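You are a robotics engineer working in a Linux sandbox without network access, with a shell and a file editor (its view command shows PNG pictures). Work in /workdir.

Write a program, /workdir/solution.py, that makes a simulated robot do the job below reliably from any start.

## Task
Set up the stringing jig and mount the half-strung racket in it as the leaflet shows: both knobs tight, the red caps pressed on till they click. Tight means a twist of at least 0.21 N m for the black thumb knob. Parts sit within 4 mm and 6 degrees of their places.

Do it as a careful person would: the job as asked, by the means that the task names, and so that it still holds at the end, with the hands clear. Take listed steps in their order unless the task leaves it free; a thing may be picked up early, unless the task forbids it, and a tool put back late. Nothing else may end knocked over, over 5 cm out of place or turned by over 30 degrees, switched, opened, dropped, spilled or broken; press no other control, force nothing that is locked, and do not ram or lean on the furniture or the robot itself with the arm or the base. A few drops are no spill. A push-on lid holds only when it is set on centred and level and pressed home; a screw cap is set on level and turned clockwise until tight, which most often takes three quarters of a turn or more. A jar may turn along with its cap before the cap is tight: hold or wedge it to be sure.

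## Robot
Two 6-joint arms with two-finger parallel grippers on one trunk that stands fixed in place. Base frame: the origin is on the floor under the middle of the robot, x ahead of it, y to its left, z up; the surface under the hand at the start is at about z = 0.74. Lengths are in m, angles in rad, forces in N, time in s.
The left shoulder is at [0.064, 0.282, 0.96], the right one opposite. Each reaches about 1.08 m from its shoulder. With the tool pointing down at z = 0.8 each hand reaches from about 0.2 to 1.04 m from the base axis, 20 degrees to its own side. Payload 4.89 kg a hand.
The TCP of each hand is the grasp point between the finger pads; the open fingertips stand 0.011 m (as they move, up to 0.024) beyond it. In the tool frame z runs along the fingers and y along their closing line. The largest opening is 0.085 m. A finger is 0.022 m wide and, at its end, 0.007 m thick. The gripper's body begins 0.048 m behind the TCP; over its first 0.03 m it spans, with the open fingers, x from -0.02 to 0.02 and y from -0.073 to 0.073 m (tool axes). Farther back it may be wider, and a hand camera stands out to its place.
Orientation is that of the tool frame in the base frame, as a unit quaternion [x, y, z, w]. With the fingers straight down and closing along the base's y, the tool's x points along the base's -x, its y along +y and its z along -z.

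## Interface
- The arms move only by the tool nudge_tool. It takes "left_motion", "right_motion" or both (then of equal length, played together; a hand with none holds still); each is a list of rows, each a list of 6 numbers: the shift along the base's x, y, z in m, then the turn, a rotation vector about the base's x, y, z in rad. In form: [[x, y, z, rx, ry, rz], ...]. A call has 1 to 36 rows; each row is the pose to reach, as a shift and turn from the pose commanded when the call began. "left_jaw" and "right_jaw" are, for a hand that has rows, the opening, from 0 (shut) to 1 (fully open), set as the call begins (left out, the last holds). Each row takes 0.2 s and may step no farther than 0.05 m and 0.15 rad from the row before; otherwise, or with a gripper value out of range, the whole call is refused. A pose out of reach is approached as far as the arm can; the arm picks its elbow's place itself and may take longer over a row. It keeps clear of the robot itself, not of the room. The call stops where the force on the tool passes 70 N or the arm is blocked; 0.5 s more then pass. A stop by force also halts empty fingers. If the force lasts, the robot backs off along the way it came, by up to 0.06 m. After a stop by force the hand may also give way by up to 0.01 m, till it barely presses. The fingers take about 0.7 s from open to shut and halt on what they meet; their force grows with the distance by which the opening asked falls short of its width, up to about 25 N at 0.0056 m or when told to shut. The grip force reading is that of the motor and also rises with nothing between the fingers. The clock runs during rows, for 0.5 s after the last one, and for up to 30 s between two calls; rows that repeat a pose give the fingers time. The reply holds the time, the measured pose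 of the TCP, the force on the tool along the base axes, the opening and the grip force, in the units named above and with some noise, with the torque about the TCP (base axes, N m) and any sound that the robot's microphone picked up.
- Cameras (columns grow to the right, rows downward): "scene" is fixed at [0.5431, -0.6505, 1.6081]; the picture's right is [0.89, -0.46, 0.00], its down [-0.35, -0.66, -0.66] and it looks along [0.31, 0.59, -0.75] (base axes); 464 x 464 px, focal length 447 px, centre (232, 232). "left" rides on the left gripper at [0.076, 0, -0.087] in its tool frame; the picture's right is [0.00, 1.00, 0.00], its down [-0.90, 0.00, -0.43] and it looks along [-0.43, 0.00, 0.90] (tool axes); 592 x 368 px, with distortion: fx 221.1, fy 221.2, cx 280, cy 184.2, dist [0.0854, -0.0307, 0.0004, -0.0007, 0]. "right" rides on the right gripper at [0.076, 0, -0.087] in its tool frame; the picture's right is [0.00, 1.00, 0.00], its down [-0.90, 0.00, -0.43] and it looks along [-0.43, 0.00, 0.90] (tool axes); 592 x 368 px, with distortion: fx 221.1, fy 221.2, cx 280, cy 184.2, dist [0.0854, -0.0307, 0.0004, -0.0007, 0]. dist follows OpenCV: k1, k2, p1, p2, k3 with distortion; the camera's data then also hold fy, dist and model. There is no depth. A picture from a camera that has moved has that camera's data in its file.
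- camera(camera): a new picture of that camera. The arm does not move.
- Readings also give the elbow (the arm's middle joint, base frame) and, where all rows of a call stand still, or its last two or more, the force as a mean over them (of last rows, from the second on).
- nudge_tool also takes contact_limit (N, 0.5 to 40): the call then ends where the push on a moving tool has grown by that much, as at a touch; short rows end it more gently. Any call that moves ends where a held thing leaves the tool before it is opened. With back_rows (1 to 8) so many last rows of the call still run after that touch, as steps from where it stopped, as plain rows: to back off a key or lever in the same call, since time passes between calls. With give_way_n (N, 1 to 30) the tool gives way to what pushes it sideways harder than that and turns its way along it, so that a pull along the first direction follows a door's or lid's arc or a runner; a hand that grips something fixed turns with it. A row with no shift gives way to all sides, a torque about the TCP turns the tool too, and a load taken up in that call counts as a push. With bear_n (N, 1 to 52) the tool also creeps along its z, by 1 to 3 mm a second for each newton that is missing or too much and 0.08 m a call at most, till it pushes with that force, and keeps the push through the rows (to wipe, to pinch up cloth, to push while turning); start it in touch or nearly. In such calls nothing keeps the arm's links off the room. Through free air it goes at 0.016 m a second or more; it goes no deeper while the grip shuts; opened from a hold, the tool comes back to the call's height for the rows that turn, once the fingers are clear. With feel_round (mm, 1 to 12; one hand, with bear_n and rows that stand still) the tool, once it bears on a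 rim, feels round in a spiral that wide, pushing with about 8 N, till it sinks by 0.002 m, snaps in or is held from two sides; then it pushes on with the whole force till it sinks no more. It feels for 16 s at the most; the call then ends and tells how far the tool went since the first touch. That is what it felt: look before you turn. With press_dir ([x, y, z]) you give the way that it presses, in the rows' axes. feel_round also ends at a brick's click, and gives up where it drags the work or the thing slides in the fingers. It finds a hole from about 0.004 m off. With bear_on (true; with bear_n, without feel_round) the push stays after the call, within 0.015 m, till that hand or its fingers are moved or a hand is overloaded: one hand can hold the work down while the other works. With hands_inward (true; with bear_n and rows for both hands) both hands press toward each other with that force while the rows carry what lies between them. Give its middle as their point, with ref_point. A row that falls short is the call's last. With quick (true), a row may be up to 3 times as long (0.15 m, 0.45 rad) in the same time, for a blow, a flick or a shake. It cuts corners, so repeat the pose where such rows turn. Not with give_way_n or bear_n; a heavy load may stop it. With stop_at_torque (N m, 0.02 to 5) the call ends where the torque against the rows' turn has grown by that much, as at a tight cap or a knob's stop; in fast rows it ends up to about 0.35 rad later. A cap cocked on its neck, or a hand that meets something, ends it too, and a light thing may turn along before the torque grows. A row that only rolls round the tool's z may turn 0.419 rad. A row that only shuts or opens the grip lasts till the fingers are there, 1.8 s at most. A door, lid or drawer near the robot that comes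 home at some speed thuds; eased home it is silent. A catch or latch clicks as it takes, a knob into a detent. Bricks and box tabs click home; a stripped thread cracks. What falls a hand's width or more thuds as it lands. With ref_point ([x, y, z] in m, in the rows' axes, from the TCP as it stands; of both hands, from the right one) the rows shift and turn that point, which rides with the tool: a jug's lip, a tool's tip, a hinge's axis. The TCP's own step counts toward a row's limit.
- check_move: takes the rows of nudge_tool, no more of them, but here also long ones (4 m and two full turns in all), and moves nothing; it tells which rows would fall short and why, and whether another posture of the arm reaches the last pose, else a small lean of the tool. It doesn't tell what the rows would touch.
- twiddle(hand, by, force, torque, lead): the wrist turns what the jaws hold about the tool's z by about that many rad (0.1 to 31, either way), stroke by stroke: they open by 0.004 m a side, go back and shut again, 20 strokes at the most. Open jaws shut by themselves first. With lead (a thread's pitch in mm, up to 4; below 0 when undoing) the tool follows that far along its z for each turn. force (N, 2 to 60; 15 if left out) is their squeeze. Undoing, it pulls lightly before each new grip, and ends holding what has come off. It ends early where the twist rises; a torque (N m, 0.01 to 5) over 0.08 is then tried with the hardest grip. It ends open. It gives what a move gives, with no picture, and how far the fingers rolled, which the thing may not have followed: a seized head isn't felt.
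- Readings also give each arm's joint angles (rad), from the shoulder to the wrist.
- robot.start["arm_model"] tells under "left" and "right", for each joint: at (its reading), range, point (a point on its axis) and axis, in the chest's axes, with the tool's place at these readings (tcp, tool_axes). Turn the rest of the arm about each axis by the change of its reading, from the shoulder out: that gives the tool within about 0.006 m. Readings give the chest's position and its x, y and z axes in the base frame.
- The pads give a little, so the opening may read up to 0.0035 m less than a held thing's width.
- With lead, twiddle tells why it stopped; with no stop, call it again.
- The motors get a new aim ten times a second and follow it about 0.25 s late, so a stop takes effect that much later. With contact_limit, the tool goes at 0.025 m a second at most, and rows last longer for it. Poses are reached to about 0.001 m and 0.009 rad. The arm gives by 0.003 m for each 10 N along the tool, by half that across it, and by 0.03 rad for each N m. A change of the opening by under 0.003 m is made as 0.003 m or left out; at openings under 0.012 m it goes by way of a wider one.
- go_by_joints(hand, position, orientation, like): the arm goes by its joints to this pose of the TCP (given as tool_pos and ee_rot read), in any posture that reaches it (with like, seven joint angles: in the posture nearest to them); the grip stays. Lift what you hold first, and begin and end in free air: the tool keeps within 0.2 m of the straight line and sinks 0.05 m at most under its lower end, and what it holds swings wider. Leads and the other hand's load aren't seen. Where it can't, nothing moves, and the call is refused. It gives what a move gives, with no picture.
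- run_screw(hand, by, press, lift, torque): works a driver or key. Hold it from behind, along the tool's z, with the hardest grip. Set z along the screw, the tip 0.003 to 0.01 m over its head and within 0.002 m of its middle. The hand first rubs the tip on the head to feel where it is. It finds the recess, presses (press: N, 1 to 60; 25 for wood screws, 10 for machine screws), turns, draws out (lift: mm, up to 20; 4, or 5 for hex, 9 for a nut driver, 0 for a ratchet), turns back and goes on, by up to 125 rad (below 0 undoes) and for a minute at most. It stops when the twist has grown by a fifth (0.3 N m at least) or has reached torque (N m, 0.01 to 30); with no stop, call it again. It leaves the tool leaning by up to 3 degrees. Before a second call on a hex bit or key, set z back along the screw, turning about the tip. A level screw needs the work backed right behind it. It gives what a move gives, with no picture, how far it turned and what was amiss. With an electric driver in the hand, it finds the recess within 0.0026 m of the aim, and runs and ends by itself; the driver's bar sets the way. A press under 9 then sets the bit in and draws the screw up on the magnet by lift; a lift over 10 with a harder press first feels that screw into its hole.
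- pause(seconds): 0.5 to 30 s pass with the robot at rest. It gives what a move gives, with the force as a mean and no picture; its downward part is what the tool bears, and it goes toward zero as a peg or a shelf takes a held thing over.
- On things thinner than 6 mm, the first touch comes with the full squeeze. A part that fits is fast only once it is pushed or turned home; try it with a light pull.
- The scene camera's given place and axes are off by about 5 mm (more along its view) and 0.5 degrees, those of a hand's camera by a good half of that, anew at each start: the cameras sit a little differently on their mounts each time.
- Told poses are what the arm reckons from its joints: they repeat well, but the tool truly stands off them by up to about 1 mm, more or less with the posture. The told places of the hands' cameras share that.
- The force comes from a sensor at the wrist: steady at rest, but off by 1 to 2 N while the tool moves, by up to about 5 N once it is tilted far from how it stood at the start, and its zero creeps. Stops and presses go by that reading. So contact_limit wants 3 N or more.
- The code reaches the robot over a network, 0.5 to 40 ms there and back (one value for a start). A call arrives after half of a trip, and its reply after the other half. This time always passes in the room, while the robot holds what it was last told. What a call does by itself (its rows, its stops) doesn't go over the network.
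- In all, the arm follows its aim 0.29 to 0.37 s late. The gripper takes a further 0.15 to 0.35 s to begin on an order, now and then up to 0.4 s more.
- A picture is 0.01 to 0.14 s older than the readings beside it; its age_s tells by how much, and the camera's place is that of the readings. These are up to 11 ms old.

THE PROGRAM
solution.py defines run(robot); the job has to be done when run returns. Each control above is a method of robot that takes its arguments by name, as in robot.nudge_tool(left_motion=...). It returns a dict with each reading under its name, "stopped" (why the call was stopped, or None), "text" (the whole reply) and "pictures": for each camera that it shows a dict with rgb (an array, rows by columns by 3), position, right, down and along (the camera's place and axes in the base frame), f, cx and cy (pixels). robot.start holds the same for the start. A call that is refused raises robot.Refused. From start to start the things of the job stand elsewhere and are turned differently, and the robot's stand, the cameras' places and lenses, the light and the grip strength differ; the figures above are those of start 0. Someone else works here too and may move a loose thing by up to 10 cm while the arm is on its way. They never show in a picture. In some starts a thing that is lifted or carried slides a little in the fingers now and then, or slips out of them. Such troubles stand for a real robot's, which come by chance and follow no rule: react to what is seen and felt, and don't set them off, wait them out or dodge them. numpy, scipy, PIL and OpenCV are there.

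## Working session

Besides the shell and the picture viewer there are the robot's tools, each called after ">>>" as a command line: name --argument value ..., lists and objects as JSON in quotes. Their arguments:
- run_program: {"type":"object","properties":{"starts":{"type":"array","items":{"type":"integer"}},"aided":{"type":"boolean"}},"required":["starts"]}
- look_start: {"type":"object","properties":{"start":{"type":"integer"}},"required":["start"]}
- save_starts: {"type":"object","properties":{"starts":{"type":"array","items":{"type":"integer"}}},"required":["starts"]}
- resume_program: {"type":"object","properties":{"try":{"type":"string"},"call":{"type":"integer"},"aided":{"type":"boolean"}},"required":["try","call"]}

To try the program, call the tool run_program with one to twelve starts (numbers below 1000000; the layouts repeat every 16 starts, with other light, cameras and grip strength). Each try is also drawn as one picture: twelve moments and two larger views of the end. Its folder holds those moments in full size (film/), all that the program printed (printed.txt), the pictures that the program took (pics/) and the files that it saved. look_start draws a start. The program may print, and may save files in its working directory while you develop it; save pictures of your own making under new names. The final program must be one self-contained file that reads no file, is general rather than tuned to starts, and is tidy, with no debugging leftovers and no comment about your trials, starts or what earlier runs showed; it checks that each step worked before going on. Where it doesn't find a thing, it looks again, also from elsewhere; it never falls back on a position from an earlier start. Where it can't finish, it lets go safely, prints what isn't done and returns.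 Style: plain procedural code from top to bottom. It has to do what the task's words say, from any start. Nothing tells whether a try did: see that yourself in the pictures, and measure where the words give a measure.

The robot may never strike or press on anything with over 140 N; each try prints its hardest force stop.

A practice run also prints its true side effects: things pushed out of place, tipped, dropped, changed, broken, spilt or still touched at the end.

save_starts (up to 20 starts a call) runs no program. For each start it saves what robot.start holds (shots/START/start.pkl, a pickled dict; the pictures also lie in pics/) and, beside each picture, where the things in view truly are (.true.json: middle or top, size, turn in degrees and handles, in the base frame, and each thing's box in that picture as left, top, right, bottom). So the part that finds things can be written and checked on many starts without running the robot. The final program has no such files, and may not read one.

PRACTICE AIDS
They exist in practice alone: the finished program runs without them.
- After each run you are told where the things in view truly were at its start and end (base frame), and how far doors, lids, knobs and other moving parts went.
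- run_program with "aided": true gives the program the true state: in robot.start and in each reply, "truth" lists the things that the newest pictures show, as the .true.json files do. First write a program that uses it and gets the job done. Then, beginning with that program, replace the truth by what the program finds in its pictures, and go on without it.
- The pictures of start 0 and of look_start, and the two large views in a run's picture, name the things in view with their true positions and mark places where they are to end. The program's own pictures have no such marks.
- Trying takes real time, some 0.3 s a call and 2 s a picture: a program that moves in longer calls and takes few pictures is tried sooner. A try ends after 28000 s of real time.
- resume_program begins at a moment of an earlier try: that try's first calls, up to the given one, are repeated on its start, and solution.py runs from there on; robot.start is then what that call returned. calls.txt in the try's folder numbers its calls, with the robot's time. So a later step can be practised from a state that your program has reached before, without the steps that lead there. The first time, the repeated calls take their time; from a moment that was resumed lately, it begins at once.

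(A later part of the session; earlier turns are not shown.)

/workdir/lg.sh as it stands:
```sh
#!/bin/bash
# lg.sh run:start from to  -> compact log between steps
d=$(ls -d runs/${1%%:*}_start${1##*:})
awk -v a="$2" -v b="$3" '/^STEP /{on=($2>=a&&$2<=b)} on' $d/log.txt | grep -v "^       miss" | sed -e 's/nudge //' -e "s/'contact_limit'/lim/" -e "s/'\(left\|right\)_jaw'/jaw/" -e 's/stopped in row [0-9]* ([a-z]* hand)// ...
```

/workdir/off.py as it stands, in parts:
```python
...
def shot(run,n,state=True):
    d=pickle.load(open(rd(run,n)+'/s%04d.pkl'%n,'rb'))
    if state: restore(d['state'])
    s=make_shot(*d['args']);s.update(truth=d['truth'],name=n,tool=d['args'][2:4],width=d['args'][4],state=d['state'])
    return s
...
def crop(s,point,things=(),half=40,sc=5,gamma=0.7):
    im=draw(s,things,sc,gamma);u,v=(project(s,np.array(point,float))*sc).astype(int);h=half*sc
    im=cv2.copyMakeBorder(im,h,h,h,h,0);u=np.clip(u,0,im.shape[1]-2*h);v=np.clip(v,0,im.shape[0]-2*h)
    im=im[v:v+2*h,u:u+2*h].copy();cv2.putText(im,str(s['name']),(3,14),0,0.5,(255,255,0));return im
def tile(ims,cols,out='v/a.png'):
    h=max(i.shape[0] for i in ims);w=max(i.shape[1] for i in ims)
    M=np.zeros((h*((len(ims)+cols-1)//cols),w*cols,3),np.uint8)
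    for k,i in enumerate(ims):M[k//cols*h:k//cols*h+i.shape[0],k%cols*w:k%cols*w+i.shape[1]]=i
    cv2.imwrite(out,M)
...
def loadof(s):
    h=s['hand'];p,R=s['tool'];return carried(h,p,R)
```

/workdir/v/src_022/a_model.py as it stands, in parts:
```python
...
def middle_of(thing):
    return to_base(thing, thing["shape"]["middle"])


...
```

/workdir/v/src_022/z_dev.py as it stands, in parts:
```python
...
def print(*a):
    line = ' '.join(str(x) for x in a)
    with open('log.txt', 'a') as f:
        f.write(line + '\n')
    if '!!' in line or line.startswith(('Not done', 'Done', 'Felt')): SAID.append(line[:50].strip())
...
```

```bash
cd /workdir && cat src/a_model.py src/z_dev.py
```

```text
"""Set up the stringing jig and mount the racket in it, in the order of the leaflet.

Every thing is a dict with a kind, a position (the middle of its foot) and a rotation. Things are
found by fitting the edges of their shapes to the pictures of the hand cameras. Each grip is
planned against these shapes, and each step is checked by touch and by a new picture.
"""
import functools
import itertools

import cv2
import numpy as np
from scipy import ndimage
from scipy.spatial.transform import Rotation

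# ---------------------------------------------------------------- shapes

TABLE = 0.74
BOARD = 0.008
PLATE = 0.016
STRINGS = 0.076
WIDEST = 0.085
UP = np.array([0.0, 0.0, 1.0])
LEVEL = np.eye(3)


def turn(vector):
    return Rotation.from_rotvec(vector).as_matrix()


def yaw(degrees):
    return turn([0, 0, np.radians(degrees)])


def pitch(degrees):
    return turn([0, np.radians(degrees), 0])


def unit(vector):
    return vector / np.linalg.norm(vector, axis=-1, keepdims=True)


def angle_between(a, b):
    return np.degrees(np.arccos(np.clip(unit(a) @ unit(b), -1, 1)))


def cylinder(colour, radius, z0, z1, x=0.0, y=0.0):
    return True, colour, (x - radius, y - radius, z0), (x + radius, y + radius, z1)


def block(colour, xs, ys, zs):
    return False, colour, (min(xs), min(ys), min(zs)), (max(xs), max(ys), max(zs))


def hole(radius, z, x=0.0, y=0.0):
    return cylinder("hole", radius, z - 0.0003, z + 0.0003, x, y)


def spaced(a, b, gap):
    """Points about gap apart between a and b, and the vectors from one to the next."""
    a, b = np.array(a, float), np.array(b, float)
    count = max(1, round(np.linalg.norm(b - a) / gap))
    return a + np.outer((np.arange(count) + 0.5) / count, b - a), np.tile((b - a) / count, (count, 1))


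def ring(middle, radius, gap):
    count = max(8, round(2 * np.pi * radius / gap))
    angles = np.arange(count) * 2 * np.pi / count
    spokes = radius * np.column_stack([np.cos(angles), np.sin(angles), 0 * angles])
    return middle + spokes, np.cross(UP, spokes) * 2 * np.pi / count


def make_shape(solids, gap=0.0025):
    """Upright cylinders and blocks, with their edges and with the corners of each."""
    lines, corners = [], []
    for is_round, _, low, high in solids:
        if is_round:
            ends = [np.array([(low[0] + high[0]) / 2, (low[1] + high[1]) / 2, z]) for z in (low[2], high[2])]
            rims = [ring(end, (high[0] - low[0]) / 2, gap) for end in ends]
            lines += rims
            corners.append(np.vstack([rim[0] for rim in rims]))
        else:
            points = np.array([(x, y, z) for x, _, _ in (low, high) for _, y, _ in (low, high)
                               for _, _, z in (low, high)])
            lines += [spaced(points[i], points[i + k], gap) for i in range(8) for k in (1, 2, 4) if not i & k]
            corners.append(points)
    low, high = (np.array([solid[k] for solid in solids]) for k in (2, 3))
    return dict(round=np.array([solid[0] for solid in solids]), colours=np.array([solid[1] for solid in solids]),
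                low=low, high=high, corners=corners, gap=gap, middle=(low.min(0) + high.max(0)) / 2,
                radius=np.linalg.norm(high.max(0) - low.min(0)) / 2,
                points=np.vstack([line[0] for line in lines]), steps=np.vstack([line[1] for line in lines]))


RODS = [(0.0, -0.111), (0.0, 0.111)]
SIDE_PINS = [(0.0921, 0.075), (0.0921, -0.0713), (-0.0921, 0.075), (-0.0921, -0.0713)]
BRACKETS = [(-0.022, 0.035), (0.022, -0.035)]
REST_PIN = (0.0, -0.285)
SPOOL_PIN = (-0.062, 0.172)
AWL_HOLDER = (0.062, 0.172)


def jig_solids():
    solids = [block("floor", (-0.1115, 0.1115), (-0.149, 0.2085), (0, PLATE)),
              block("floor", (-0.0177, 0.0177), (-0.3024, -0.149), (0, PLATE)),
              block("any", (-0.107, -0.0886), (-0.05, 0.05), (PLATE - 0.001, PLATE + 0.0001)),
              cylinder("any", 0.0036, PLATE, 0.048, *SPOOL_PIN),
              cylinder("any", 0.0078, PLATE, 0.066, *AWL_HOLDER), hole(0.0025, 0.066, *AWL_HOLDER)]
    solids += [cylinder("any", 0.0027, PLATE, 0.105, *rod) for rod in RODS]
    solids += [cylinder("any", 0.0036, PLATE, 0.036, *pin) for pin in SIDE_PINS + [REST_PIN]]
    for x, y in BRACKETS:
        for end in (-1, 1):
            solids.append(block("any", (x - 0.0165, x + 0.0165), (y + end * 0.0225, y + end * 0.0255), (PLATE, 0.022)))
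            solids += [block("any", (x + side * 0.0135, x + side * 0.0165), (y + end * 0.0082, y + end * 0.0225),
                             (PLATE, 0.022)) for side in (-1, 1)]
    return solids


def racket_shape():
    """The racket has its z along the shaft, from the middle of the head, and its x across the strings."""
    angles = np.linspace(0, 2 * np.pi, 160, endpoint=False)
    power = np.where(np.sin(angles) > 0, 2.35, 2.1)
    spokes = (abs(np.cos(angles)) ** power + abs(np.sin(angles)) ** power) ** (-1 / power)
    frame = spokes[:, None] * np.column_stack([0 * angles, 0.0965 * np.cos(angles), 0.124 * np.sin(angles)])
    shape = make_shape([cylinder("orange", 0.0133, -0.5413, -0.375), cylinder("orange", 0.0068, -0.375, -0.3318),
                        cylinder("any", 0.0035, -0.3318, -0.127),
                        block("floor", (-0.0005, 0.0005), (-0.031, 0.031), (-0.12, 0.12))]
                       + [block("any", *zip(point - [0.004, 0.003, 0.003], point + [0.004, 0.003, 0.003]))
                          for point in frame[::2]])
    bands = [ring(UP * z, 0.0133, 0.002) for z in (-0.5413, -0.5108, -0.4682)] + [ring(UP * -0.3318, 0.0068, 0.002)]
    points, steps = (np.vstack(column) for column in zip(*bands))
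    return dict(shape, points=points, steps=steps, frame=frame, gap=0.004)


SHAPES = {
    "jig": make_shape(jig_solids(), 0.004),
    "racket": racket_shape(),
    "end post": make_shape([cylinder("metal", 0.0198, 0, 0.008), cylinder("metal", 0.0128, 0.008, 0.045),
                            cylinder("metal", 0.0198, 0.045, 0.055), cylinder("metal", 0.0053, 0.055, 0.065),
                            hole(0.0033, 0), hole(0.0033, 0.065)]),
    "side post": make_shape([cylinder("blue", 0.0137, 0, 0.055), cylinder("metal", 0.0049, 0.055, 0.0742),
                             cylinder("metal", 0.0024, 0.0742, 0.079), hole(0.0045, 0)]),
    "shaft rest": make_shape([cylinder("green", 0.0118, 0, 0.05), cylinder("black", 0.0148, 0.05, 0.056),
                              hole(0.0045, 0)]),
    "clamp": make_shape([block("brass", (-0.0124, 0.0124), (-0.0216, 0.0216), (0, 0.0115)),
                         cylinder("any", 0.003, 0.0115, 0.034),
                         block("brass", (-0.0063, 0.0063), (-0.0148, 0.0148), (0.034, 0.0525)),
                         block("any", (-0.002, 0.002), (-0.0138, 0.0138), (0.0525, 0.058))]),
    "disc": make_shape([cylinder("white", 0.0209, 0, 0.0083), cylinder("white", 0.0102, 0.0083, 0.0115),
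                        hole(0.003, 0), hole(0.003, 0.0115)]),
    "knob": make_shape([cylinder("brass", 0.0085, 0.001, 0.0072), cylinder("black", 0.0156, 0.0072, 0.024),
                        hole(0.003, 0.001)]),
    "cap": make_shape([cylinder("red", 0.0148, 0, 0.0174), hole(0.005, 0)]),
    "awl": make_shape([cylinder("any", 0.0011, 0, 0.046), cylinder("yellow", 0.0042, 0.046, 0.0515),
                       cylinder("yellow", 0.0072, 0.0515, 0.093), cylinder("yellow", 0.0047, 0.093, 0.098)]),
    "awl stand": make_shape([cylinder("any", 0.0108, 0, 0.0495)]),
    "leaflet": make_shape([block("any", (0, 0.001), (-0.21, 0.21), (0, 0.297))], 0.006),
    "spool": make_shape([cylinder("purple", 0.0237, 0, 0.0256), hole(0.0045, 0), hole(0.0044, 0.0256)]),
}

# For each kind of loose part: how many there are, the colour to look for, and the score of a fit beyond doubt.
PARTS = {"cap": (4, "red", 0.58), "spool": (1, "purple", 0.52), "side post": (4, "blue", 0.42),
         "shaft rest": (1, "green", 0.48), "clamp": (2, "brass", 0.42), "awl": (1, "yellow", 0.42),
         "disc": (2, "white", 0.45), "knob": (2, "black", 0.5), "end post": (2, "metal", 0.48)}


def make_thing(kind, pos, rot=LEVEL, shape=None):
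    return dict(kind=kind, shape=shape or SHAPES[kind], pos=np.array(pos, float), rot=rot)


def to_base(thing, points):
    return points @ thing["rot"].T + thing["pos"]


def to_own(thing, points):
    return (points - thing["pos"]) @ thing["rot"]


def middle_of(thing):
    return to_base(thing, thing["shape"]["middle"])


def lowest(thing):
    return to_base(thing, np.vstack(thing["shape"]["corners"]))[:, 2].min()


def highest(thing):
    return to_base(thing, np.vstack(thing["shape"]["corners"]))[:, 2].max()


def lean(thing):
    return angle_between(thing["rot"][:, 2], UP)


def body_of(shape):
    """Which of its solids is the largest, and where the middle of that lies."""
    body = (shape["high"] - shape["low"]).prod(1).argmax()
    return body, (shape["low"][body] + shape["high"][body]) / 2


def turned_over(thing):
    middle, rot = body_of(thing["shape"])[1], thing["rot"] @ pitch(180)
    return dict(thing, pos=to_base(thing, middle) - rot @ middle, rot=rot)


def first_hits(shape, eye, rays, shrink=0.0):
    """For rays from the eye: where each first meets the shape (in ray lengths), and which solid that is."""
    low, high = (shape["low"] + shrink - eye).T[..., None], (shape["high"] - shrink - eye).T[..., None]
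    rays = np.where(abs(rays) < 1e-9, 1e-9, rays).T.copy()[:, None]
    a, b = low / rays, high / rays
    enter, leave = np.minimum(a, b).max(0), np.maximum(a, b).min(0)
    (x, y, _), (radius, _, _) = (low + high)[:, shape["round"]] / 2, (high - low)[:, shape["round"]] / 2
    square = rays[0] ** 2 + rays[1] ** 2
    along = (rays[0] * x + rays[1] * y) / square
    half = np.sqrt(np.maximum(along ** 2 - (x * x + y * y - radius ** 2) / square, 0))
    enter[shape["round"]] = np.maximum(enter[shape["round"]], along - half)
    leave[shape["round"]] = np.minimum(leave[shape["round"]], along + half)
    enter[(leave <= enter) | (enter <= 0)] = np.inf
    return enter.min(0), enter.argmin(0)


def distances(shape, points):
    """Distance of each point from the shape, below zero inside it."""
    over = abs(points[:, None] - (shape["low"] + shape["high"]) / 2)
    over[:, shape["round"], 0] = np.hypot(over[:, shape["round"], 0], over[:, shape["round"], 1])
    over[:, shape["round"], 1] = -1
    over -= (shape["high"] - shape["low"]) / 2
    return (np.linalg.norm(np.maximum(over, 0), axis=2) + np.minimum(over.max(2), 0)).min(1)


def fingertip(width):
    """How far the fingertips stand beyond the TCP at this opening."""
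    return np.sqrt(0.0575 ** 2 - (width / 2 - 0.0057) ** 2) - 0.0328


def finger_solids(width):
    tip, inner = fingertip(width), width / 2
    links = [(0.011, inner, inner + 0.0075, tip - 0.0375, tip),
             (0.011, inner + 0.007, inner + 0.0145, tip - 0.045, tip - 0.016),
             (0.0195, inner + 0.002, inner + 0.033, tip - 0.062, tip - 0.036),
             (0.02, 0, min(0.073, inner + 0.052), -0.095, -0.048)]
    return [block("any", (-x, x), (side * y0, side * y1), (z0, z1)) for x, y0, y1, z0, z1 in links for side in (-1, 1)]


HAND_BODY = [cylinder("any", 0.043, -0.3, -0.07), block("any", (0.04, 0.1), (-0.02, 0.02), (-0.125, -0.075)),
             block("any", (-0.065, -0.03), (-0.025, 0.025), (-0.14, -0.075))]


# ================= development harness
import pickle, time, base64, zlib
np.set_printoptions(precision=4, suppress=True, linewidth=170)
import builtins
SAID = []
def print(*a):
    line = ' '.join(str(x) for x in a)
    with open('log.txt', 'a') as f:
        f.write(line + '\n')
    if '!!' in line or line.startswith(('Not done', 'Done', 'Felt')): SAID.append(line[:50].strip())
_run = run
def run(robot):
    try:
        _run(robot)
    finally:
        builtins.print('; '.join(SAID)[-500:], '%.0fs' % (time.time() - DEV['t0']))
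DEV = dict(calls=0, pics=0, truth=None, t0=time.time())
_call, _snap, _pick, _place, _hunt, _do_step, _check_load, _check_jig, _survey = call, snap, pick, deliver, hunt, do_step, check_load, check_jig, survey
NAMES={'cap':'red','spool':'purple','awl':'yellow','side post':'blue side','shaft rest':'green','clamp':'brass','disc':'white','knob':'black','end post':'silver','racket':'half','jig':'stringing'}
def vs(t):
    c=[x for x in DEV['truth'] or [] if x['name'].startswith(NAMES.get(t['kind'],'?'))]
    if not c: return ''
    x=min(c,key=lambda x:np.linalg.norm(x['centre']-middle_of(t)))
    d=(middle_of(t)-x['centre'])*1000
    return 'err %s tilt %.1f/%s'%(d.round(1),lean(t),x['tilt']) if np.linalg.norm(d)<45 else 'no truth near'
def call(control, **a):
    DEV['calls'] += 1
    t0 = time.time()
    stop = _call(control, **a)
    r = ROBOT['reply']
    if stop == 'refused': print('!! REFUSED', control, a)
    DEV['wait'] = DEV.get('wait', 0) + time.time() - t0
    h = a.get('hand') or ('left' if 'left_motion' in a else 'right')
    opts = {k: (round(v, 3) if isinstance(v, float) else v) for k, v in a.items() if not k.endswith('motion') and k not in ('hand', 'press_dir')}
    print('  #%d t%.0f %s %s n%d %s -> %s w%.4f F%s T%s %s' % (DEV['calls'], r['time'], control[:5], h[0], len(a.get(h + '_motion', [])), opts or '', np.array(r[h + '_tool_pos']), r[h + '_width'],
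          np.array(r[h + '_force']).round(1), np.array(r[h + '_torque']).round(2), (r['stopped'] or '').split(';')[0].replace('the force on the tool changed by as much as was asked','TOUCH')))
    extra = [l for l in r['text'].splitlines() if not l.startswith(('left_', 'right_', 'time', 'chest', 'truth')) and 'joints allow' not in l and l != r['stopped']]
    if extra: print('     |', ' / '.join(extra)[:600])
    return stop
_follow = follow
def follow(hand, poses, *a, **k):
    ok = _follow(hand, poses, *a, **k)
    if ok: print('       miss', ((tool(hand)[0] - poses[-1][0]) * 1000).round(1), np.degrees(rotation_vector(tool(hand)[1] @ poses[-1][1].T)).round(2))
    return ok
def snap(hand):
    DEV['calls'] += 1
    t0 = time.time()
    r = ROBOT['controls'].camera(camera=hand)
    DEV['cam'] = DEV.get('cam', 0) + time.time() - t0
    DEV['truth'] = r.get('truth')
    args = (hand, r['pictures'][hand], *tool(hand), opening(hand))
    with open('s%04d.pkl' % DEV['calls'], 'wb') as f:
        pickle.dump(dict(args=args, truth=DEV['truth'], state=state()), f)
    print('  #%d snap %s' % (DEV['calls'], hand))
    return dict(make_shot(*args), name=DEV['calls'])
def slim(t):
    return t and {k: v for k, v in t.items() if k != 'shape' or v is not SHAPES.get(t['kind'])}
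def state():
    return dict(things=[slim(t) for t in THINGS], held={h: slim(t) for h, t in HELD.items()}, mount=MOUNT, cast=CAST, room=ROOM, calls=DEV['calls'])
def restore(s):
    fat = lambda t: t and dict(t, shape=t.get('shape') or SHAPES[t['kind']])
    THINGS[:] = [fat(t) for t in s['things']]
    HELD.update({h: fat(t) for h, t in s['held'].items()})
    MOUNT.update(s['mount']); CAST.update(s['cast']); ROOM.update(s['room']); DEV['calls'] = s['calls']
def pick(plan):
    t = plan['thing']; DEV['kind'] = t['kind']
    print('PICK %s at %s lean %.0f by %s tilt %d cost %.1f to %s' % (t['kind'], middle_of(t), lean(t), plan['hand'], grips_for(t['kind'])['tilt'][plan['grip']], plan['cost'], plan['goal'].get('seat') or plan['goal']['pos']))
    ok = _pick(plan)
    print(' picked' if ok else ' !! NOT PICKED ' + t['kind'] + '   ' * 20, 'score %.2f' % t.get('score', -1), vs(t))
    return ok
def deliver(plan):
    _place(plan)
    t = THINGS[-1]
    print(' placed' if any(t is plan['goal'] for t in THINGS) else ' !! NOT PLACED %s' % plan['goal']['kind'], vs(plan['goal']))
_sink, _sighting = sink, sighting
def sink(hand, kind, level, reach):
    ok = _sink(hand, kind, level, reach)
    print('   left to go %.1f' % (1000 * (tool_height(hand) - level)), '' if ok else '!! NOT SUNK ' + kind)
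    return ok
def sighting(thing, shots, known):
    e, v = edge_likeness(thing, shots, hiding_for(thing, known))
    if v > 0.3 and (e < 0.5 or 'seat' in thing or thing['kind'] == DEV.get('kind')): print('   shown %s %.2f views %.1f lean %.1f' % (thing['kind'], e, v, lean(thing)), vs(thing))
    return _sighting(thing, shots, known)
def hunt(point=None):
    print('!! HUNT', *missing(), '   ' * 20, point)
    _hunt(point)
    print('   after hunt', missing())
def check_load(hand, shot):
    before = carried(hand, *tool(hand))
    t = _check_load(hand, shot)
    print('   load moved %s mm %s deg like %.2f' % (((t['pos'] - before['pos']) @ tool(hand)[1] * 1000).round(1), np.degrees(rotation_vector(t['rot'] @ before['rot'].T) @ tool(hand)[1]).round(1), edge_likeness(t, [shot], [])[0]), vs(t))
    return t
_carry = carry
def carry(hand, pos, rot):
    global follow
    inner = follow
    def spy(h, poses, *a, **k):
        print('   carry', ' '.join('%.0f' % (1000 * (lowest(carried(h, *p)) - TABLE)) for p in poses), 'via', poses[len(poses) // 3][0])
        return inner(h, poses, *a, **k)
    follow = spy
    try:
        return _carry(hand, pos, rot)
    finally:
        follow = inner
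def check_jig(shot, load, play):
    jig = of_kind('jig')[0]; was = jig['pos']
    _check_jig(shot, load, play)
    print('   jig moved %s mm at %s yaw %.2f' % (((jig['pos'] - was) * 1000).round(1)[:2], jig['pos'], np.degrees(jig['rot'][1, 0])))
_confirm_racket = confirm_racket
def confirm_racket(r):
    _confirm_racket(r)
    t = of_kind('racket')
    print('   racket check', '!! RESEAT' if not t or t[0] is not r else 'ok', ((t[0]['pos'] - r['pos']) * 1000).round(1) if t else '', vs(r))
def survey():
    if RESUME:
        restore(pickle.loads(zlib.decompress(base64.b64decode(RESUME))))
        call('pause', seconds=0.5)
        return True
    ok = _survey()
    print('SURVEY', ROOM, 'missing', missing(), ' '.join('%s%.0f' % (t['kind'][:4], 100 * t.get('score', 0)) for t in THINGS), '%.0fs' % (time.time() - DEV['t0']))
    with open('cp00.pkl', 'wb') as f:
        pickle.dump(state(), f)
    if missing(): print('!! missing', missing())
    return ok
def do_step(step):
    k = STEPS.index(step)
    if k >= UNTIL:
        return False
    if is_done(step):
        return True
    with open('cp%02d.pkl' % k, 'wb') as f:
        pickle.dump(state(), f)
    print('STEP %d %s after call %d, %.0fs (moves %.0f, cam %.0f)' % (k, step, DEV['calls'], time.time() - DEV['t0'], DEV.get('wait', 0), DEV.get('cam', 0)))
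    ok = _do_step(step)
    with open('cp%02d.pkl' % (k + 1), 'wb') as f:
        pickle.dump(state(), f)
    if not ok: print('!! STEP FAILED', step)
    return ok
```

```bash
cd /workdir && ./lg.sh 022:120 5 5 170 | grep -v "miss \|carry" | head -190
```

```text
STEP 5 ('side post', -.0921, -.0713, .016) after call 130, 794s (moves 415, cam 67)
PICK side post at [ .7078 -.3182 .7877] lean 0 by right tilt 0 cost 0.1 to ('side post', -.0921, -.0713, .016)
 #131 t321 r n12 {jaw: .424} -> [ .7079 -.3186 .8977] w.0367 F[ 0.2 0.1 -0.2] 
 #132 snap right
 shown side post 0.77 views 1.0 lean 0.0 
 shown side post 0.77 views 1.0 lean 0.0 
 shown clamp 0.44 views 1.0 lean 17.5 
 #133 t323 r n4 -> [ .7081 -.3177 .8634] w.0367 F[ 0.4 -0.6 0. ] 
 #134 snap right
 shown side post 0.72 views 1.0 lean 0.0 
 shown side post 0.72 views 1.0 lean 0.0 
 shown clamp 0.33 views 0.9 lean 17.5 
 #135 t325 r n3 -> [ .7081 -.3177 .8635] w.0367 F[ 0.6 -0.7 0. ] 
 #136 t329 r n15 {lim: 5} -> [ .7082 -.3177 .8007] w.0367 F[ 0.3 -0.2 -0.3] 
 #137 t331 r n4 {jaw: 0.0} -> [ .7082 -.3176 .8008] w.0281 F[0.5 0.1 0.3] 
 picked score 0.60 
 #138 t337 r n20 -> [ .7655 -.0354 .8462] w.0285 F[ 0.2 -0.3 -1.5] 
 #139 snap right
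 load moved [-0. -0. 0.1] mm [-0.1 -0.1 -0. ] deg like 0.12 
 jig moved [0.5 1.1] mm at [.8578 .0367 0.74 ] yaw 0.17
 #140 t339 r n4 -> [ .7657 -.0349 .8368] w.0285 F[-0.1 -0.3 -0.6] 
 #141 snap right
 load moved [-0. 0. 0.9] mm [-0.1 -0. -0. ] deg like 0.10 
 jig moved [ 0.3 -0.1] mm at [.8581 .0366 0.74 ] yaw 0.12
 #142 t342 r n4 -> [ .7657 -.0349 .8368] w.0285 F[-0.1 -0.3 -0.3] 
 #143 t344 r n10 {lim: 4} -> [ .7659 -.0343 .8305] w.0285 F[-0.3 0.1 1.5] : TOUCH
 #144 t345 r n10 {lim: 6} -> [ .7662 -.0342 .8305] w.0285 F[0.5 0.1 1.6] : TOUCH
 #145 t364 r n3 {'bear_n': 9, 'feel_round': 3} -> [ .766 -.0346 .8023] w.0097 F[-0.8 -0.9 0.7] : it sank and bears again, or is held from two sides
 | the right tool went since the first touch: [-.0005, -.0003, -.0282]
 left to go -7.2 !! NOT SUNK side post
 #146 t366 r n4 {jaw: .424} -> [ .7668 -.0348 .8023] w.0359 F[ 0.2 -0.9 -0.3] 
 #147 t368 r n7 -> [ .7663 -.0347 .899 ] w.0359 F[-0.2 0.1 -0.7] 
!! HUNT side post [ .766 -.0346 .8023]
 #148 t371 r n11 {jaw: 1.0} -> [ .7064 -.0945 .9202] w.0846 F[0. 0.2 0.1] 
 #149 snap right
 #150 t375 r n15 {jaw: 1.0} -> [ .8155 -.0944 .9197] w.0846 F[ 0.6 -0.1 -0.7] 
 #151 snap right
 #152 t380 r n16 {jaw: 1.0} -> [.8165 .0253 .9205] w.0846 F[ 0.3 -0.6 -0.4] 
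 #153 snap right
 #154 t384 r n14 {jaw: 1.0} -> [.706 .0255 .9201] w.0846 F[ 0.7 -0.2 0. ] 
 #155 snap right
 after hunt {}
 !! NOT PLACED side post 
PICK side post at [ .7191 -.0526 .7596] lean 113 by right tilt -105 cost 5.7 to [ .7757 -.2561 .7617]
 #156 t409 r n17 {jaw: 1.0} -> [ .7188 -.0526 .9125] w.0846 F[ 0.2 -0.1 0.1] 
 #157 snap right
 #158 t413 r n15 {jaw: .424} -> [ .7147 -.0535 .9039] w.0359 F[ 0.6 -0.1 0.2] 
 #159 snap right
 shown side post 0.66 views 1.0 lean 114.7 
 shown side post 0.66 views 1.0 lean 114.7 
 #160 t415 r n5 -> [ .7123 -.052 .8236] w.0359 F[ 0.6 -0.1 -0.2] 
 #161 snap right
 shown side post 0.57 views 1.0 lean 115.5 
 shown side post 0.57 views 1.0 lean 115.5 
 #162 t417 r n3 -> [ .7123 -.0519 .8245] w.0359 F[ 0.6 -0.4 -0.2] 
 #163 t420 r n12 {lim: 5} -> [ .7133 -.054 .7775] w.0359 F[ 0.3 -0.1 0. ] 
 #164 t422 r n4 {jaw: 0.0} -> [ .7133 -.0539 .7775] w.0273 F[ 0. 0.2 -0.4] 
 picked score 0.55 
 #165 t428 r n22 -> [ .7575 -.2238 .7982] w.0273 F[-0.3 0.1 -0.6] 
 #166 snap right
 load moved [ 0.1 0.4 -0.3] mm [ 0.1 0.2 -0.3] deg like 0.42 
 #167 t430 r n4 -> [ .7569 -.2246 .7876] w.0273 F[-0.1 -0.5 -0.5] 
 #168 snap right
 load moved [-0. 0.1 -0.1] mm [ 0. 0.1 -0.1] deg like 0.45 
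 #169 t432 r n4 -> [ .7574 -.2236 .7879] w.0273 F[-0.3 -0.7 -1.2] 
 #170 t434 r n9 {lim: 3} -> [ .7574 -.2236 .7814] w.0273 F[-0.5 -0.4 0.9] : TOUCH
 #171 t436 r n4 {jaw: .424} -> [ .7574 -.2236 .7814] w.0367 F[-0.5 -0.4 0.2] 
 #172 t438 r n8 -> [ .757 -.2237 .9069] w.0367 F[-0.2 -0.2 -0.5] 
 #173 snap right
 shown side post 0.60 views 1.0 lean 90.0 
 shown side post 0.60 views 1.0 lean 90.0 
 shown clamp 0.40 views 1.0 lean 0.0 
 shown clamp 0.42 views 1.0 lean 17.5 
 placed 
PICK side post at [ .7558 -.2216 .7617] lean 90 by right tilt 38 cost 1.9 to ('side post', -.0921, -.0713, .016)
 #174 t446 r n17 {jaw: .424} -> [ .7525 -.2158 .9134] w.0367 F[ 1.9 -0.5 -0.8] 
 #175 t450 r n15 {jaw: .424} -> [ .7485 -.2096 .9177] w.0367 F[ 2.1 0.4 -0.9] 
 #176 snap right
 shown side post 0.60 views 1.0 lean 90.0 
 shown side post 0.60 views 1.0 lean 90.0 
 #177 t452 r n6 -> [ .7486 -.2087 .8113] w.0367 F[2.1 0.7 0.3] 
 #178 snap right
 shown side post 0.59 views 1.0 lean 90.0 
 shown side post 0.59 views 1.0 lean 90.0 
 shown clamp 0.40 views 1.0 lean 0.0 
 #179 t454 r n3 -> [ .7479 -.2086 .8116] w.0367 F[ 2.3 0.8 -0.3] 
 #180 t457 r n10 {lim: 5} -> [ .7478 -.2089 .7724] w.0367 F[ 2. 0.4 -0.2] 
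 #181 t459 r n4 {jaw: 0.0} -> [ .7477 -.2088 .7727] w.0273 F[2.5 0.3 0.7] 
 picked score 0.58 
 #182 t466 r n25 -> [ .7652 -.0822 .8332] w.0273 F[ 0.1 -0.3 1.7] 
 #183 t468 r n5 -> [ .7578 -.0432 .8455] w.0277 F[ 2.8 -10.5 -0.7] 
 #184 t471 r n6 -> [ .7541 -.0346 .8466] w.0273 F[-0.1 0.6 -1. ] 
 #185 snap right
 load moved [ 3. -0.1 3.7] mm [ 0.1 0.1 -0.1] deg like 0.26 
 jig moved [-0.6 -1. ] mm at [.8575 .0355 0.74 ] yaw 0.23
 #186 t473 r n4 -> [ .7552 -.0396 .8424] w.0273 F[-1.5 1.3 -1. ] 
 #187 snap right
 load moved [-1.1 -0.2 -1.3] mm [ 0.1 -0.1 -0.1] deg like 0.34 
 jig moved [-1.3 -0.1] mm at [.8562 .0354 0.74 ] yaw 0.18
 #188 t476 r n4 -> [ .7539 -.0401 .8402] w.0273 F[ 0.4 1.6 -2. ] 
 #189 t478 r n10 {lim: 4} -> [ .7538 -.0402 .8342] w.0273 F[-0.5 1.4 0.5] : TOUCH
 #190 t479 r n10 {lim: 6} -> [ .7538 -.0402 .8341] w.0273 F[-0.3 1.7 0.9] : TOUCH
 #191 t494 r n3 {'bear_n': 9, 'feel_round': 5} -> [ .747 -.0399 .8157] w.0273 F[-0.4 1.1 1.5] : it sank and bears again, or is held from two sides
 | the right tool went since the first touch: [-.0068, .0003, -.0186]
 #192 t495 r n4 {lim: 6} -> [ .7471 -.0399 .8154] w.0273 F[0.3 1.5 0.4] : TOUCH
 left to go 3.2 
 #193 t498 r n4 {jaw: .424} -> [ .7471 -.0399 .8154] w.0367 F[-0.4 1.2 -0.6] 
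 #194 t500 r n7 -> [ .7474 -.0398 .9153] w.0367 F[-0.5 0.9 -1.6] 
 #195 snap right
 shown side post 0.05 views 1.0 lean 0.0 
 #196 t504 r n14 {jaw: 1.0} -> [ .7044 -.0965 .9199] w.0850 F[ 0.9 0.4 -0.3] 
 #197 snap right
 #198 t508 r n15 {jaw: 1.0} -> [ .8142 -.096 .9201] w.0850 F[ 0.3 -0.8 -0.7] 
 #199 snap right
 #200 t512 r n16 {jaw: 1.0} -> [.8144 .0238 .9204] w.0850 F[ 0.1 -0.9 -0.5] 
 #201 snap right
 #202 t516 r n14 {jaw: 1.0} -> [.7038 .0234 .9199] w.0850 F[ 0.3 -0.1 -0.6] 
 #203 snap right
 jig moved [2. 0.7] mm at [.8581 .0361 0.74 ] yaw 0.03
 shown side post 0.09 views 1.0 lean 0.1 
 shown side post 0.08 views 1.0 lean 0.1 
 shown side post 0.08 views 1.0 lean 0.0 
 shown side post 0.10 views 1.0 lean 0.1 
!! HUNT None
 after hunt {}
 !! NOT PLACED side post 
PICK side post at [ .7575 -.0322 .7982] lean 27 by right tilt 15 cost 0.4 to ('side post', -.0921, -.0713, .016)
 #204 t536 r n16 {jaw: 1.0} -> [ .7581 -.0318 .9481] w.0850 F[-0.1 -0.5 0. ] 
 #205 snap right
 #206 t540 r n15 {jaw: .424} -> [ .7623 -.0304 .9058] w.0363 F[ 0.5 -0.8 0. ] 
 #207 snap right
 shown side post 0.55 views 1.0 lean 27.6 
 shown side post 0.55 views 1.0 lean 27.6 
 #208 t542 r n4 -> [ .7624 -.029 .8694] w.0363 F[ 0.4 -1. 0.4] 
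 #209 snap right
 shown side post 0.51 views 1.0 lean 27.4 
 shown side post 0.51 views 1.0 lean 27.4 
 #210 t544 r n3 -> [ .7625 -.0291 .8705] w.0363 F[ 0.2 -0.5 -0.3] 
 #211 t547 r n14 {lim: 5} -> [ .763 -.0291 .8116] w.0363 F[ 0.3 -0.7 0.5] 
 #212 t549 r n4 {jaw: 0.0} -> [ .763 -.0291 .8118] w.0273 F[ 0.7 -0.7 0.7] 
 picked score 0.46 
 #213 t553 r n12 -> [ .7649 -.0359 .8485] w.0273 F[-2.1 0.4 -0.3] 
 #214 snap right
 load moved [ 1.4 -0.2 3.9] mm [ 0.1 0.6 -0. ] deg like 0.26 
 jig moved [-0.7 -1. ] mm at [.8575 .0352 0.74 ] yaw 0.09
 #215 t556 r n4 -> [ .7639 -.0372 .8418] w.0273 F[-2.5 -0.1 -0.7] 
 #216 snap right
 load moved [ 0.2 -0.1 -0.8] mm [ 0.1 0.7 -0. ] deg like 0.27 
 jig moved [-0. 0.1] mm at [.8575 .0353 0.74 ] yaw 0.10
 #217 t558 r n4 -> [ .7636 -.0367 .8417] w.0273 F[-2.2 -1. -1. ] 
 #218 t560 r n10 {lim: 4} -> [ .7642 -.0369 .8344] w.0273 F[ 0.2 0.4 -0.2] : TOUCH
 #219 t562 r n10 {lim: 6} -> [ .7643 -.0368 .8343] w.0273 F[0.2 0.8 0.7] : TOUCH
 #220 t579 r n3 {'bear_n': 9, 'feel_round': 3} -> [ .7618 -.0357 .833 ] w.0273 F[ 0.5 -3. 6.7] 
 | the right tool went since the first touch: [-.0023, .0009, -.0013]
 #221 t580 r n9 {lim: 6} -> [ .762 -.0356 .833 ] w.0273 F[ 0.5 -0.3 0.9] : TOUCH
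 #222 t590 r n3 {'bear_n': 9, 'feel_round': 3} -> [ .756 -.0337 .8135] w.0273 F[0.4 0.6 1.3] : it sank and bears again, or is held from two sides
 | the right tool went since the first touch: [-.0056, .0018, -.0194]
 left to go -0.1 
 #223 t592 r n4 {jaw: .424} -> [ .756 -.0337 .8135] w.0367 F[ 0.3 0.2 -0.1] 
 #224 t594 r n7 -> [ .7566 -.0347 .9061] w.0367 F[ 0. 0.4 -1.1] 
 #225 snap right
 shown side post 0.06 views 1.0 lean 0.0 
 #226 t597 r n12 {jaw: 1.0} -> [ .7051 -.0959 .9204] w.0850 F[ 0.1 -0.2 0.3] 
 #227 snap right
 #228 t601 r n15 {jaw: 1.0} -> [ .8153 -.0965 .9194] w.0850 F[-0.7 -0.3 0.2] 
 #229 snap right
 #230 t606 r n16 {jaw: 1.0} -> [.8159 .0241 0.92 ] w.0850 F[ 0.2 -1.2 -0.5] 
 #231 snap right
 #232 t610 r n14 {jaw: 1.0} -> [.7058 .0239 .9203] w.0850 F[ 0.4 -0.5 -0.5] 
 #233 snap right
 jig moved [0.5 1. ] mm at [.858 .0363 0.74 ] yaw 0.04
 shown side post 0.08 views 1.0 lean 0.0 
 shown side post 0.10 views 1.0 lean 0.1 
 shown side post 0.13 views 1.0 lean 0.0 
 shown side post 0.09 views 1.0 lean 0.1 
!! HUNT None
 after hunt {}
 !! NOT PLACED side post 
PICK side post at [ .759 -.0317 .798 ] lean 27 by right tilt 15 cost 0.4 to ('side post', -.0921, -.0713, .016)
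 #234 t630 r n17 {jaw: 1.0} -> [ .7589 -.0319 .9481] w.0850 F[-0.1 0.4 0. ] 
 #235 snap right
 #236 t634 r n15 {jaw: .424} -> [ .7641 -.0301 .9056] w.0363 F[ 0.4 -1.2 -0.1] 
 #237 snap right
 shown side post 0.53 views 1.0 lean 27.2 
 shown side post 0.53 views 1.0 lean 27.2 
 #238 t636 r n4 -> [ .7647 -.0315 .8701] w.0363 F[ 0. -0.6 0.5] 
 #239 snap right
 shown side post 0.55 views 1.0 lean 27.0 
 shown side post 0.55 views 1.0 lean 27.0 
 #240 t638 r n3 -> [ .7652 -.0303 .8704] w.0363 F[ 0. -0.2 0.2] 
```

```bash
cd /workdir && cat > t44.py <<'E'
from off import *
ims=[]
for n in (139,141,185,187,214,216,244,246):
    try: s=shot('022:120',n)
    except Exception as e: print(n,e); continue
    t=loadof(s)
    ims.append(crop(s,middle_of(t),[t],half=60,sc=4))
tile(ims,4)
E
python t44.py; ./lg.sh 022:120 5 5 170 | grep -v "miss \|carry" | tail -n +190 | grep -v "shown\|jaw: 1.0\|snap" | head -80
```

```text
 #240 t638 r n3 -> [ .7652 -.0303 .8704] w.0363 F[ 0. -0.2 0.2] 
 #241 t642 r n14 {lim: 5} -> [ .7642 -.0305 .8109] w.0363 F[ 0.5 -1.1 0.3] 
 #242 t644 r n4 {jaw: 0.0} -> [ .7642 -.0305 .811 ] w.0273 F[ 0.8 -0.8 0.4] 
 picked score 0.47 
 #243 t648 r n12 -> [ .764 -.035 .8482] w.0273 F[-0.8 0.1 -1.2] 
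 load moved [ 0.2 -0.1 0.7] mm [ 0.1 0.1 -0. ] deg like 0.23 
 jig moved [-0.6 -0.6] mm at [.8573 .0356 0.74 ] yaw 0.11
 #245 t650 r n4 -> [ .7639 -.0365 .8375] w.0273 F[-1.3 0.2 -0.7] 
 load moved [ 1.3 -0.1 4.4] mm [ 0.1 0.2 -0. ] deg like 0.25 
 jig moved [-0. 0.1] mm at [.8573 .0358 0.74 ] yaw 0.10
 #247 t652 r n4 -> [ .7637 -.0368 .8423] w.0273 F[ 0. 0.2 -1.4] 
 #248 t655 r n10 {lim: 4} -> [ .7636 -.0367 .8336] w.0273 F[-0.2 0.3 0.3] : TOUCH
 #249 t656 r n9 {lim: 6} -> [ .7637 -.0366 .8336] w.0273 F[0.2 0.2 0.2] : TOUCH
 #250 t673 r n3 {'bear_n': 9, 'feel_round': 3} -> [ .7614 -.0373 .8326] w.0277 F[ 0.9 -2.8 8.2] 
 | the right tool went since the first touch: [-.0023, -.0006, -.0012]
 #251 t674 r n9 {lim: 6} -> [ .7607 -.0365 .8326] w.0277 F[1.1 0.3 1.4] : TOUCH
 #252 t684 r n3 {'bear_n': 9, 'feel_round': 3} -> [ .7557 -.0343 .8134] w.0277 F[-0.8 0.3 1.2] : it sank and bears again, or is held from two sides
 | the right tool went since the first touch: [-.0048, .0021, -.0189]
 left to go -1.1 
 #253 t686 r n4 {jaw: .424} -> [ .7557 -.0343 .8134] w.0367 F[-0.2 0.5 0.1] 
 #254 t688 r n7 -> [ .7562 -.0345 .9063] w.0367 F[ 0.4 0.4 -0.4] 
 jig moved [0.8 0.3] mm at [.8582 .036 0.74 ] yaw 0.02
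!! HUNT None
 after hunt {}
 !! NOT PLACED side post 
PICK side post at [ .7591 -.0324 .7982] lean 27 by right tilt 15 cost 0.4 to ('side post', -.0921, -.0713, .016)
 #266 t728 r n15 {jaw: .424} -> [ .7645 -.0313 .9062] w.0355 F[ 0.3 -0.4 0.5] 
 #268 t730 r n4 -> [ .765 -.0322 .8699] w.0355 F[-0.1 -0.2 0.4] 
 #270 t732 r n3 -> [ .765 -.0322 0.87 ] w.0355 F[ 0.1 -0.3 0.4] 
 #271 t735 r n14 {lim: 5} -> [ .7647 -.0305 .8123] w.0355 F[ 0.1 -1. 0.1] 
 #272 t737 r n4 {jaw: 0.0} -> [ .7647 -.0305 .8124] w.0273 F[ 0.3 -0.6 0.6] 
 picked score 0.47 
 #273 t741 r n12 -> [ .7641 -.0363 .8489] w.0273 F[-1.5 -0.3 0.1] 
 load moved [ 1.3 -0.1 3.9] mm [ 0.1 0.3 -0. ] deg like 0.27 
 jig moved [-0.7 -0.7] mm at [.8574 .0353 0.74 ] yaw 0.13
 #275 t743 r n4 -> [ .7645 -.037 .8427] w.0273 F[-3.1 -0.9 -0.4] 
 load moved [ 0.3 -0.1 -0.2] mm [ 0.1 0.6 -0. ] deg like 0.22 
 jig moved [ 0.3 -0. ] mm at [.8577 .0353 0.74 ] yaw 0.15
 #277 t746 r n4 -> [ .7642 -.0371 .8418] w.0273 F[-0.8 -0.6 -1.1] 
 #278 t748 r n10 {lim: 4} -> [ .7647 -.0367 .8349] w.0273 F[-0.6 0.4 0.1] : TOUCH
 #279 t749 r n10 {lim: 6} -> [ .7649 -.0366 .8347] w.0273 F[0.1 0.9 0.7] : TOUCH
 #280 t767 r n3 {'bear_n': 9, 'feel_round': 3} -> [ .7642 -.0336 .8334] w.0273 F[0.3 0.3 6.3] 
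 | the right tool went since the first touch: [-.0008, .0031, -.0013]
 #281 t768 r n9 {lim: 6} -> [ .7644 -.0334 .8333] w.0273 F[ 0.9 1.4 -0.1] : TOUCH
 #282 t785 r n3 {'bear_n': 9, 'feel_round': 3} -> [ .7628 -.031 .8326] w.0273 F[-0.9 -1.5 5. ] 
 | the right tool went since the first touch: [-.0015, .0024, -.0007]
 left to go 18.1 !! NOT SUNK side post
 #283 t788 r n5 -> [ .7639 -.0365 .8485] w.0273 F[-0.8 1.7 -1.8] 
 load moved [ 0.7 -0.1 2.2] mm [ 0.1 0.1 -0. ] deg like 0.25 
 jig moved [0.1 0.2] mm at [.8578 .0355 0.74 ] yaw 0.13
 #285 t790 r n4 -> [ .7639 -.0365 .8451] w.0273 F[-0.1 0.9 -1.7] 
 load moved [ 0.2 -0.1 0.7] mm [-0. 0.1 0. ] deg like 0.27 
 jig moved [-0.4 0.1] mm at [.8575 .0356 0.74 ] yaw 0.13
 #287 t793 r n4 -> [ .7639 -.0364 .8449] w.0273 F[-0.2 0.6 -2.1] 
 #288 t795 r n10 {lim: 4} -> [ .7641 -.0361 .8333] w.0273 F[ 0.6 0.3 -1.1] 
 #289 t796 r n8 {lim: 6} -> [ .7643 -.0361 .8329] w.0273 F[0.5 0.5 0.3] : TOUCH
 #290 t814 r n3 {'bear_n': 9, 'feel_round': 5} -> [ .7596 -.0397 .8325] w.0277 F[ 2.6 -1.5 6.8] 
 | the right tool went since the first touch: [-.0046, -.0034, -.0004]
 left to go 15.0 !! NOT SUNK side post
 #291 t816 r n5 -> [ .7626 -.0356 .8512] w.0277 F[-0.4 0.4 -1.8] 
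 load moved [-0.1 -0.1 -0.5] mm [ 0.1 0. -0. ] deg like 0.30 
 jig moved [ 0.2 -0.4] mm at [.8576 .0353 0.74 ] yaw 0.14
 #293 t819 r n4 -> [ .7641 -.0369 .8453] w.0277 F[ 0.1 0.3 -1.1] 
 load moved [ 0.1 -0. 0. ] mm [ 0.1 0.1 -0. ] deg like 0.26 
 jig moved [-0.4 0.3] mm at [.8573 .0356 0.74 ] yaw 0.11
 #295 t821 r n4 -> [ .7636 -.0367 .8448] w.0277 F[ 0.4 0.7 -1. ] 
 #296 t824 r n10 {lim: 4} -> [ .7637 -.037 .8325] w.0277 F[-0.3 -0.1 0.2] 
 #297 t825 r n8 {lim: 6} -> [ .7637 -.0369 .8325] w.0277 F[-0.2 -0.1 0.9] : TOUCH
 #298 t842 r n3 {'bear_n': 9, 'feel_round': 6} -> [ .7578 -.0388 .8321] w.0277 F[ 2.1 -1.7 6.2] 
 | the right tool went since the first touch: [-.0058, -.0016, -.0003]
 left to go 15.1 !! NOT SUNK side post
 #299 t846 r n11 -> [ .7633 -.0297 .8505] w.0277 F[ 0. -0.2 -0.7] 
 #300 t849 r n12 {lim: 3} -> [ .7635 -.0296 .8105] w.0277 F[-0.1 -0.4 -0.8] 
 #301 t851 r n4 {jaw: .424} -> [ .7635 -.0295 .8104] w.0367 F[-0.2 -0.1 0.4] 
 #302 t853 r n7 -> [ .7641 -.0307 .9055] w.0367 F[ 0.2 -0.7 0. ] 
!! HUNT side post [ .7593 -.0319 .7983]
 after hunt {}
 !! NOT PLACED side post 
 #312 t889 r n14 -> [ 0.42 -.3598 1.0596] w.0850 F[-0.5 0.1 -0.3] 
 #313 t892 l n13 {jaw: 0.0} -> [.6959 .0202 .8972] w.0000 F[-0.2 0.5 0.9] 
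```

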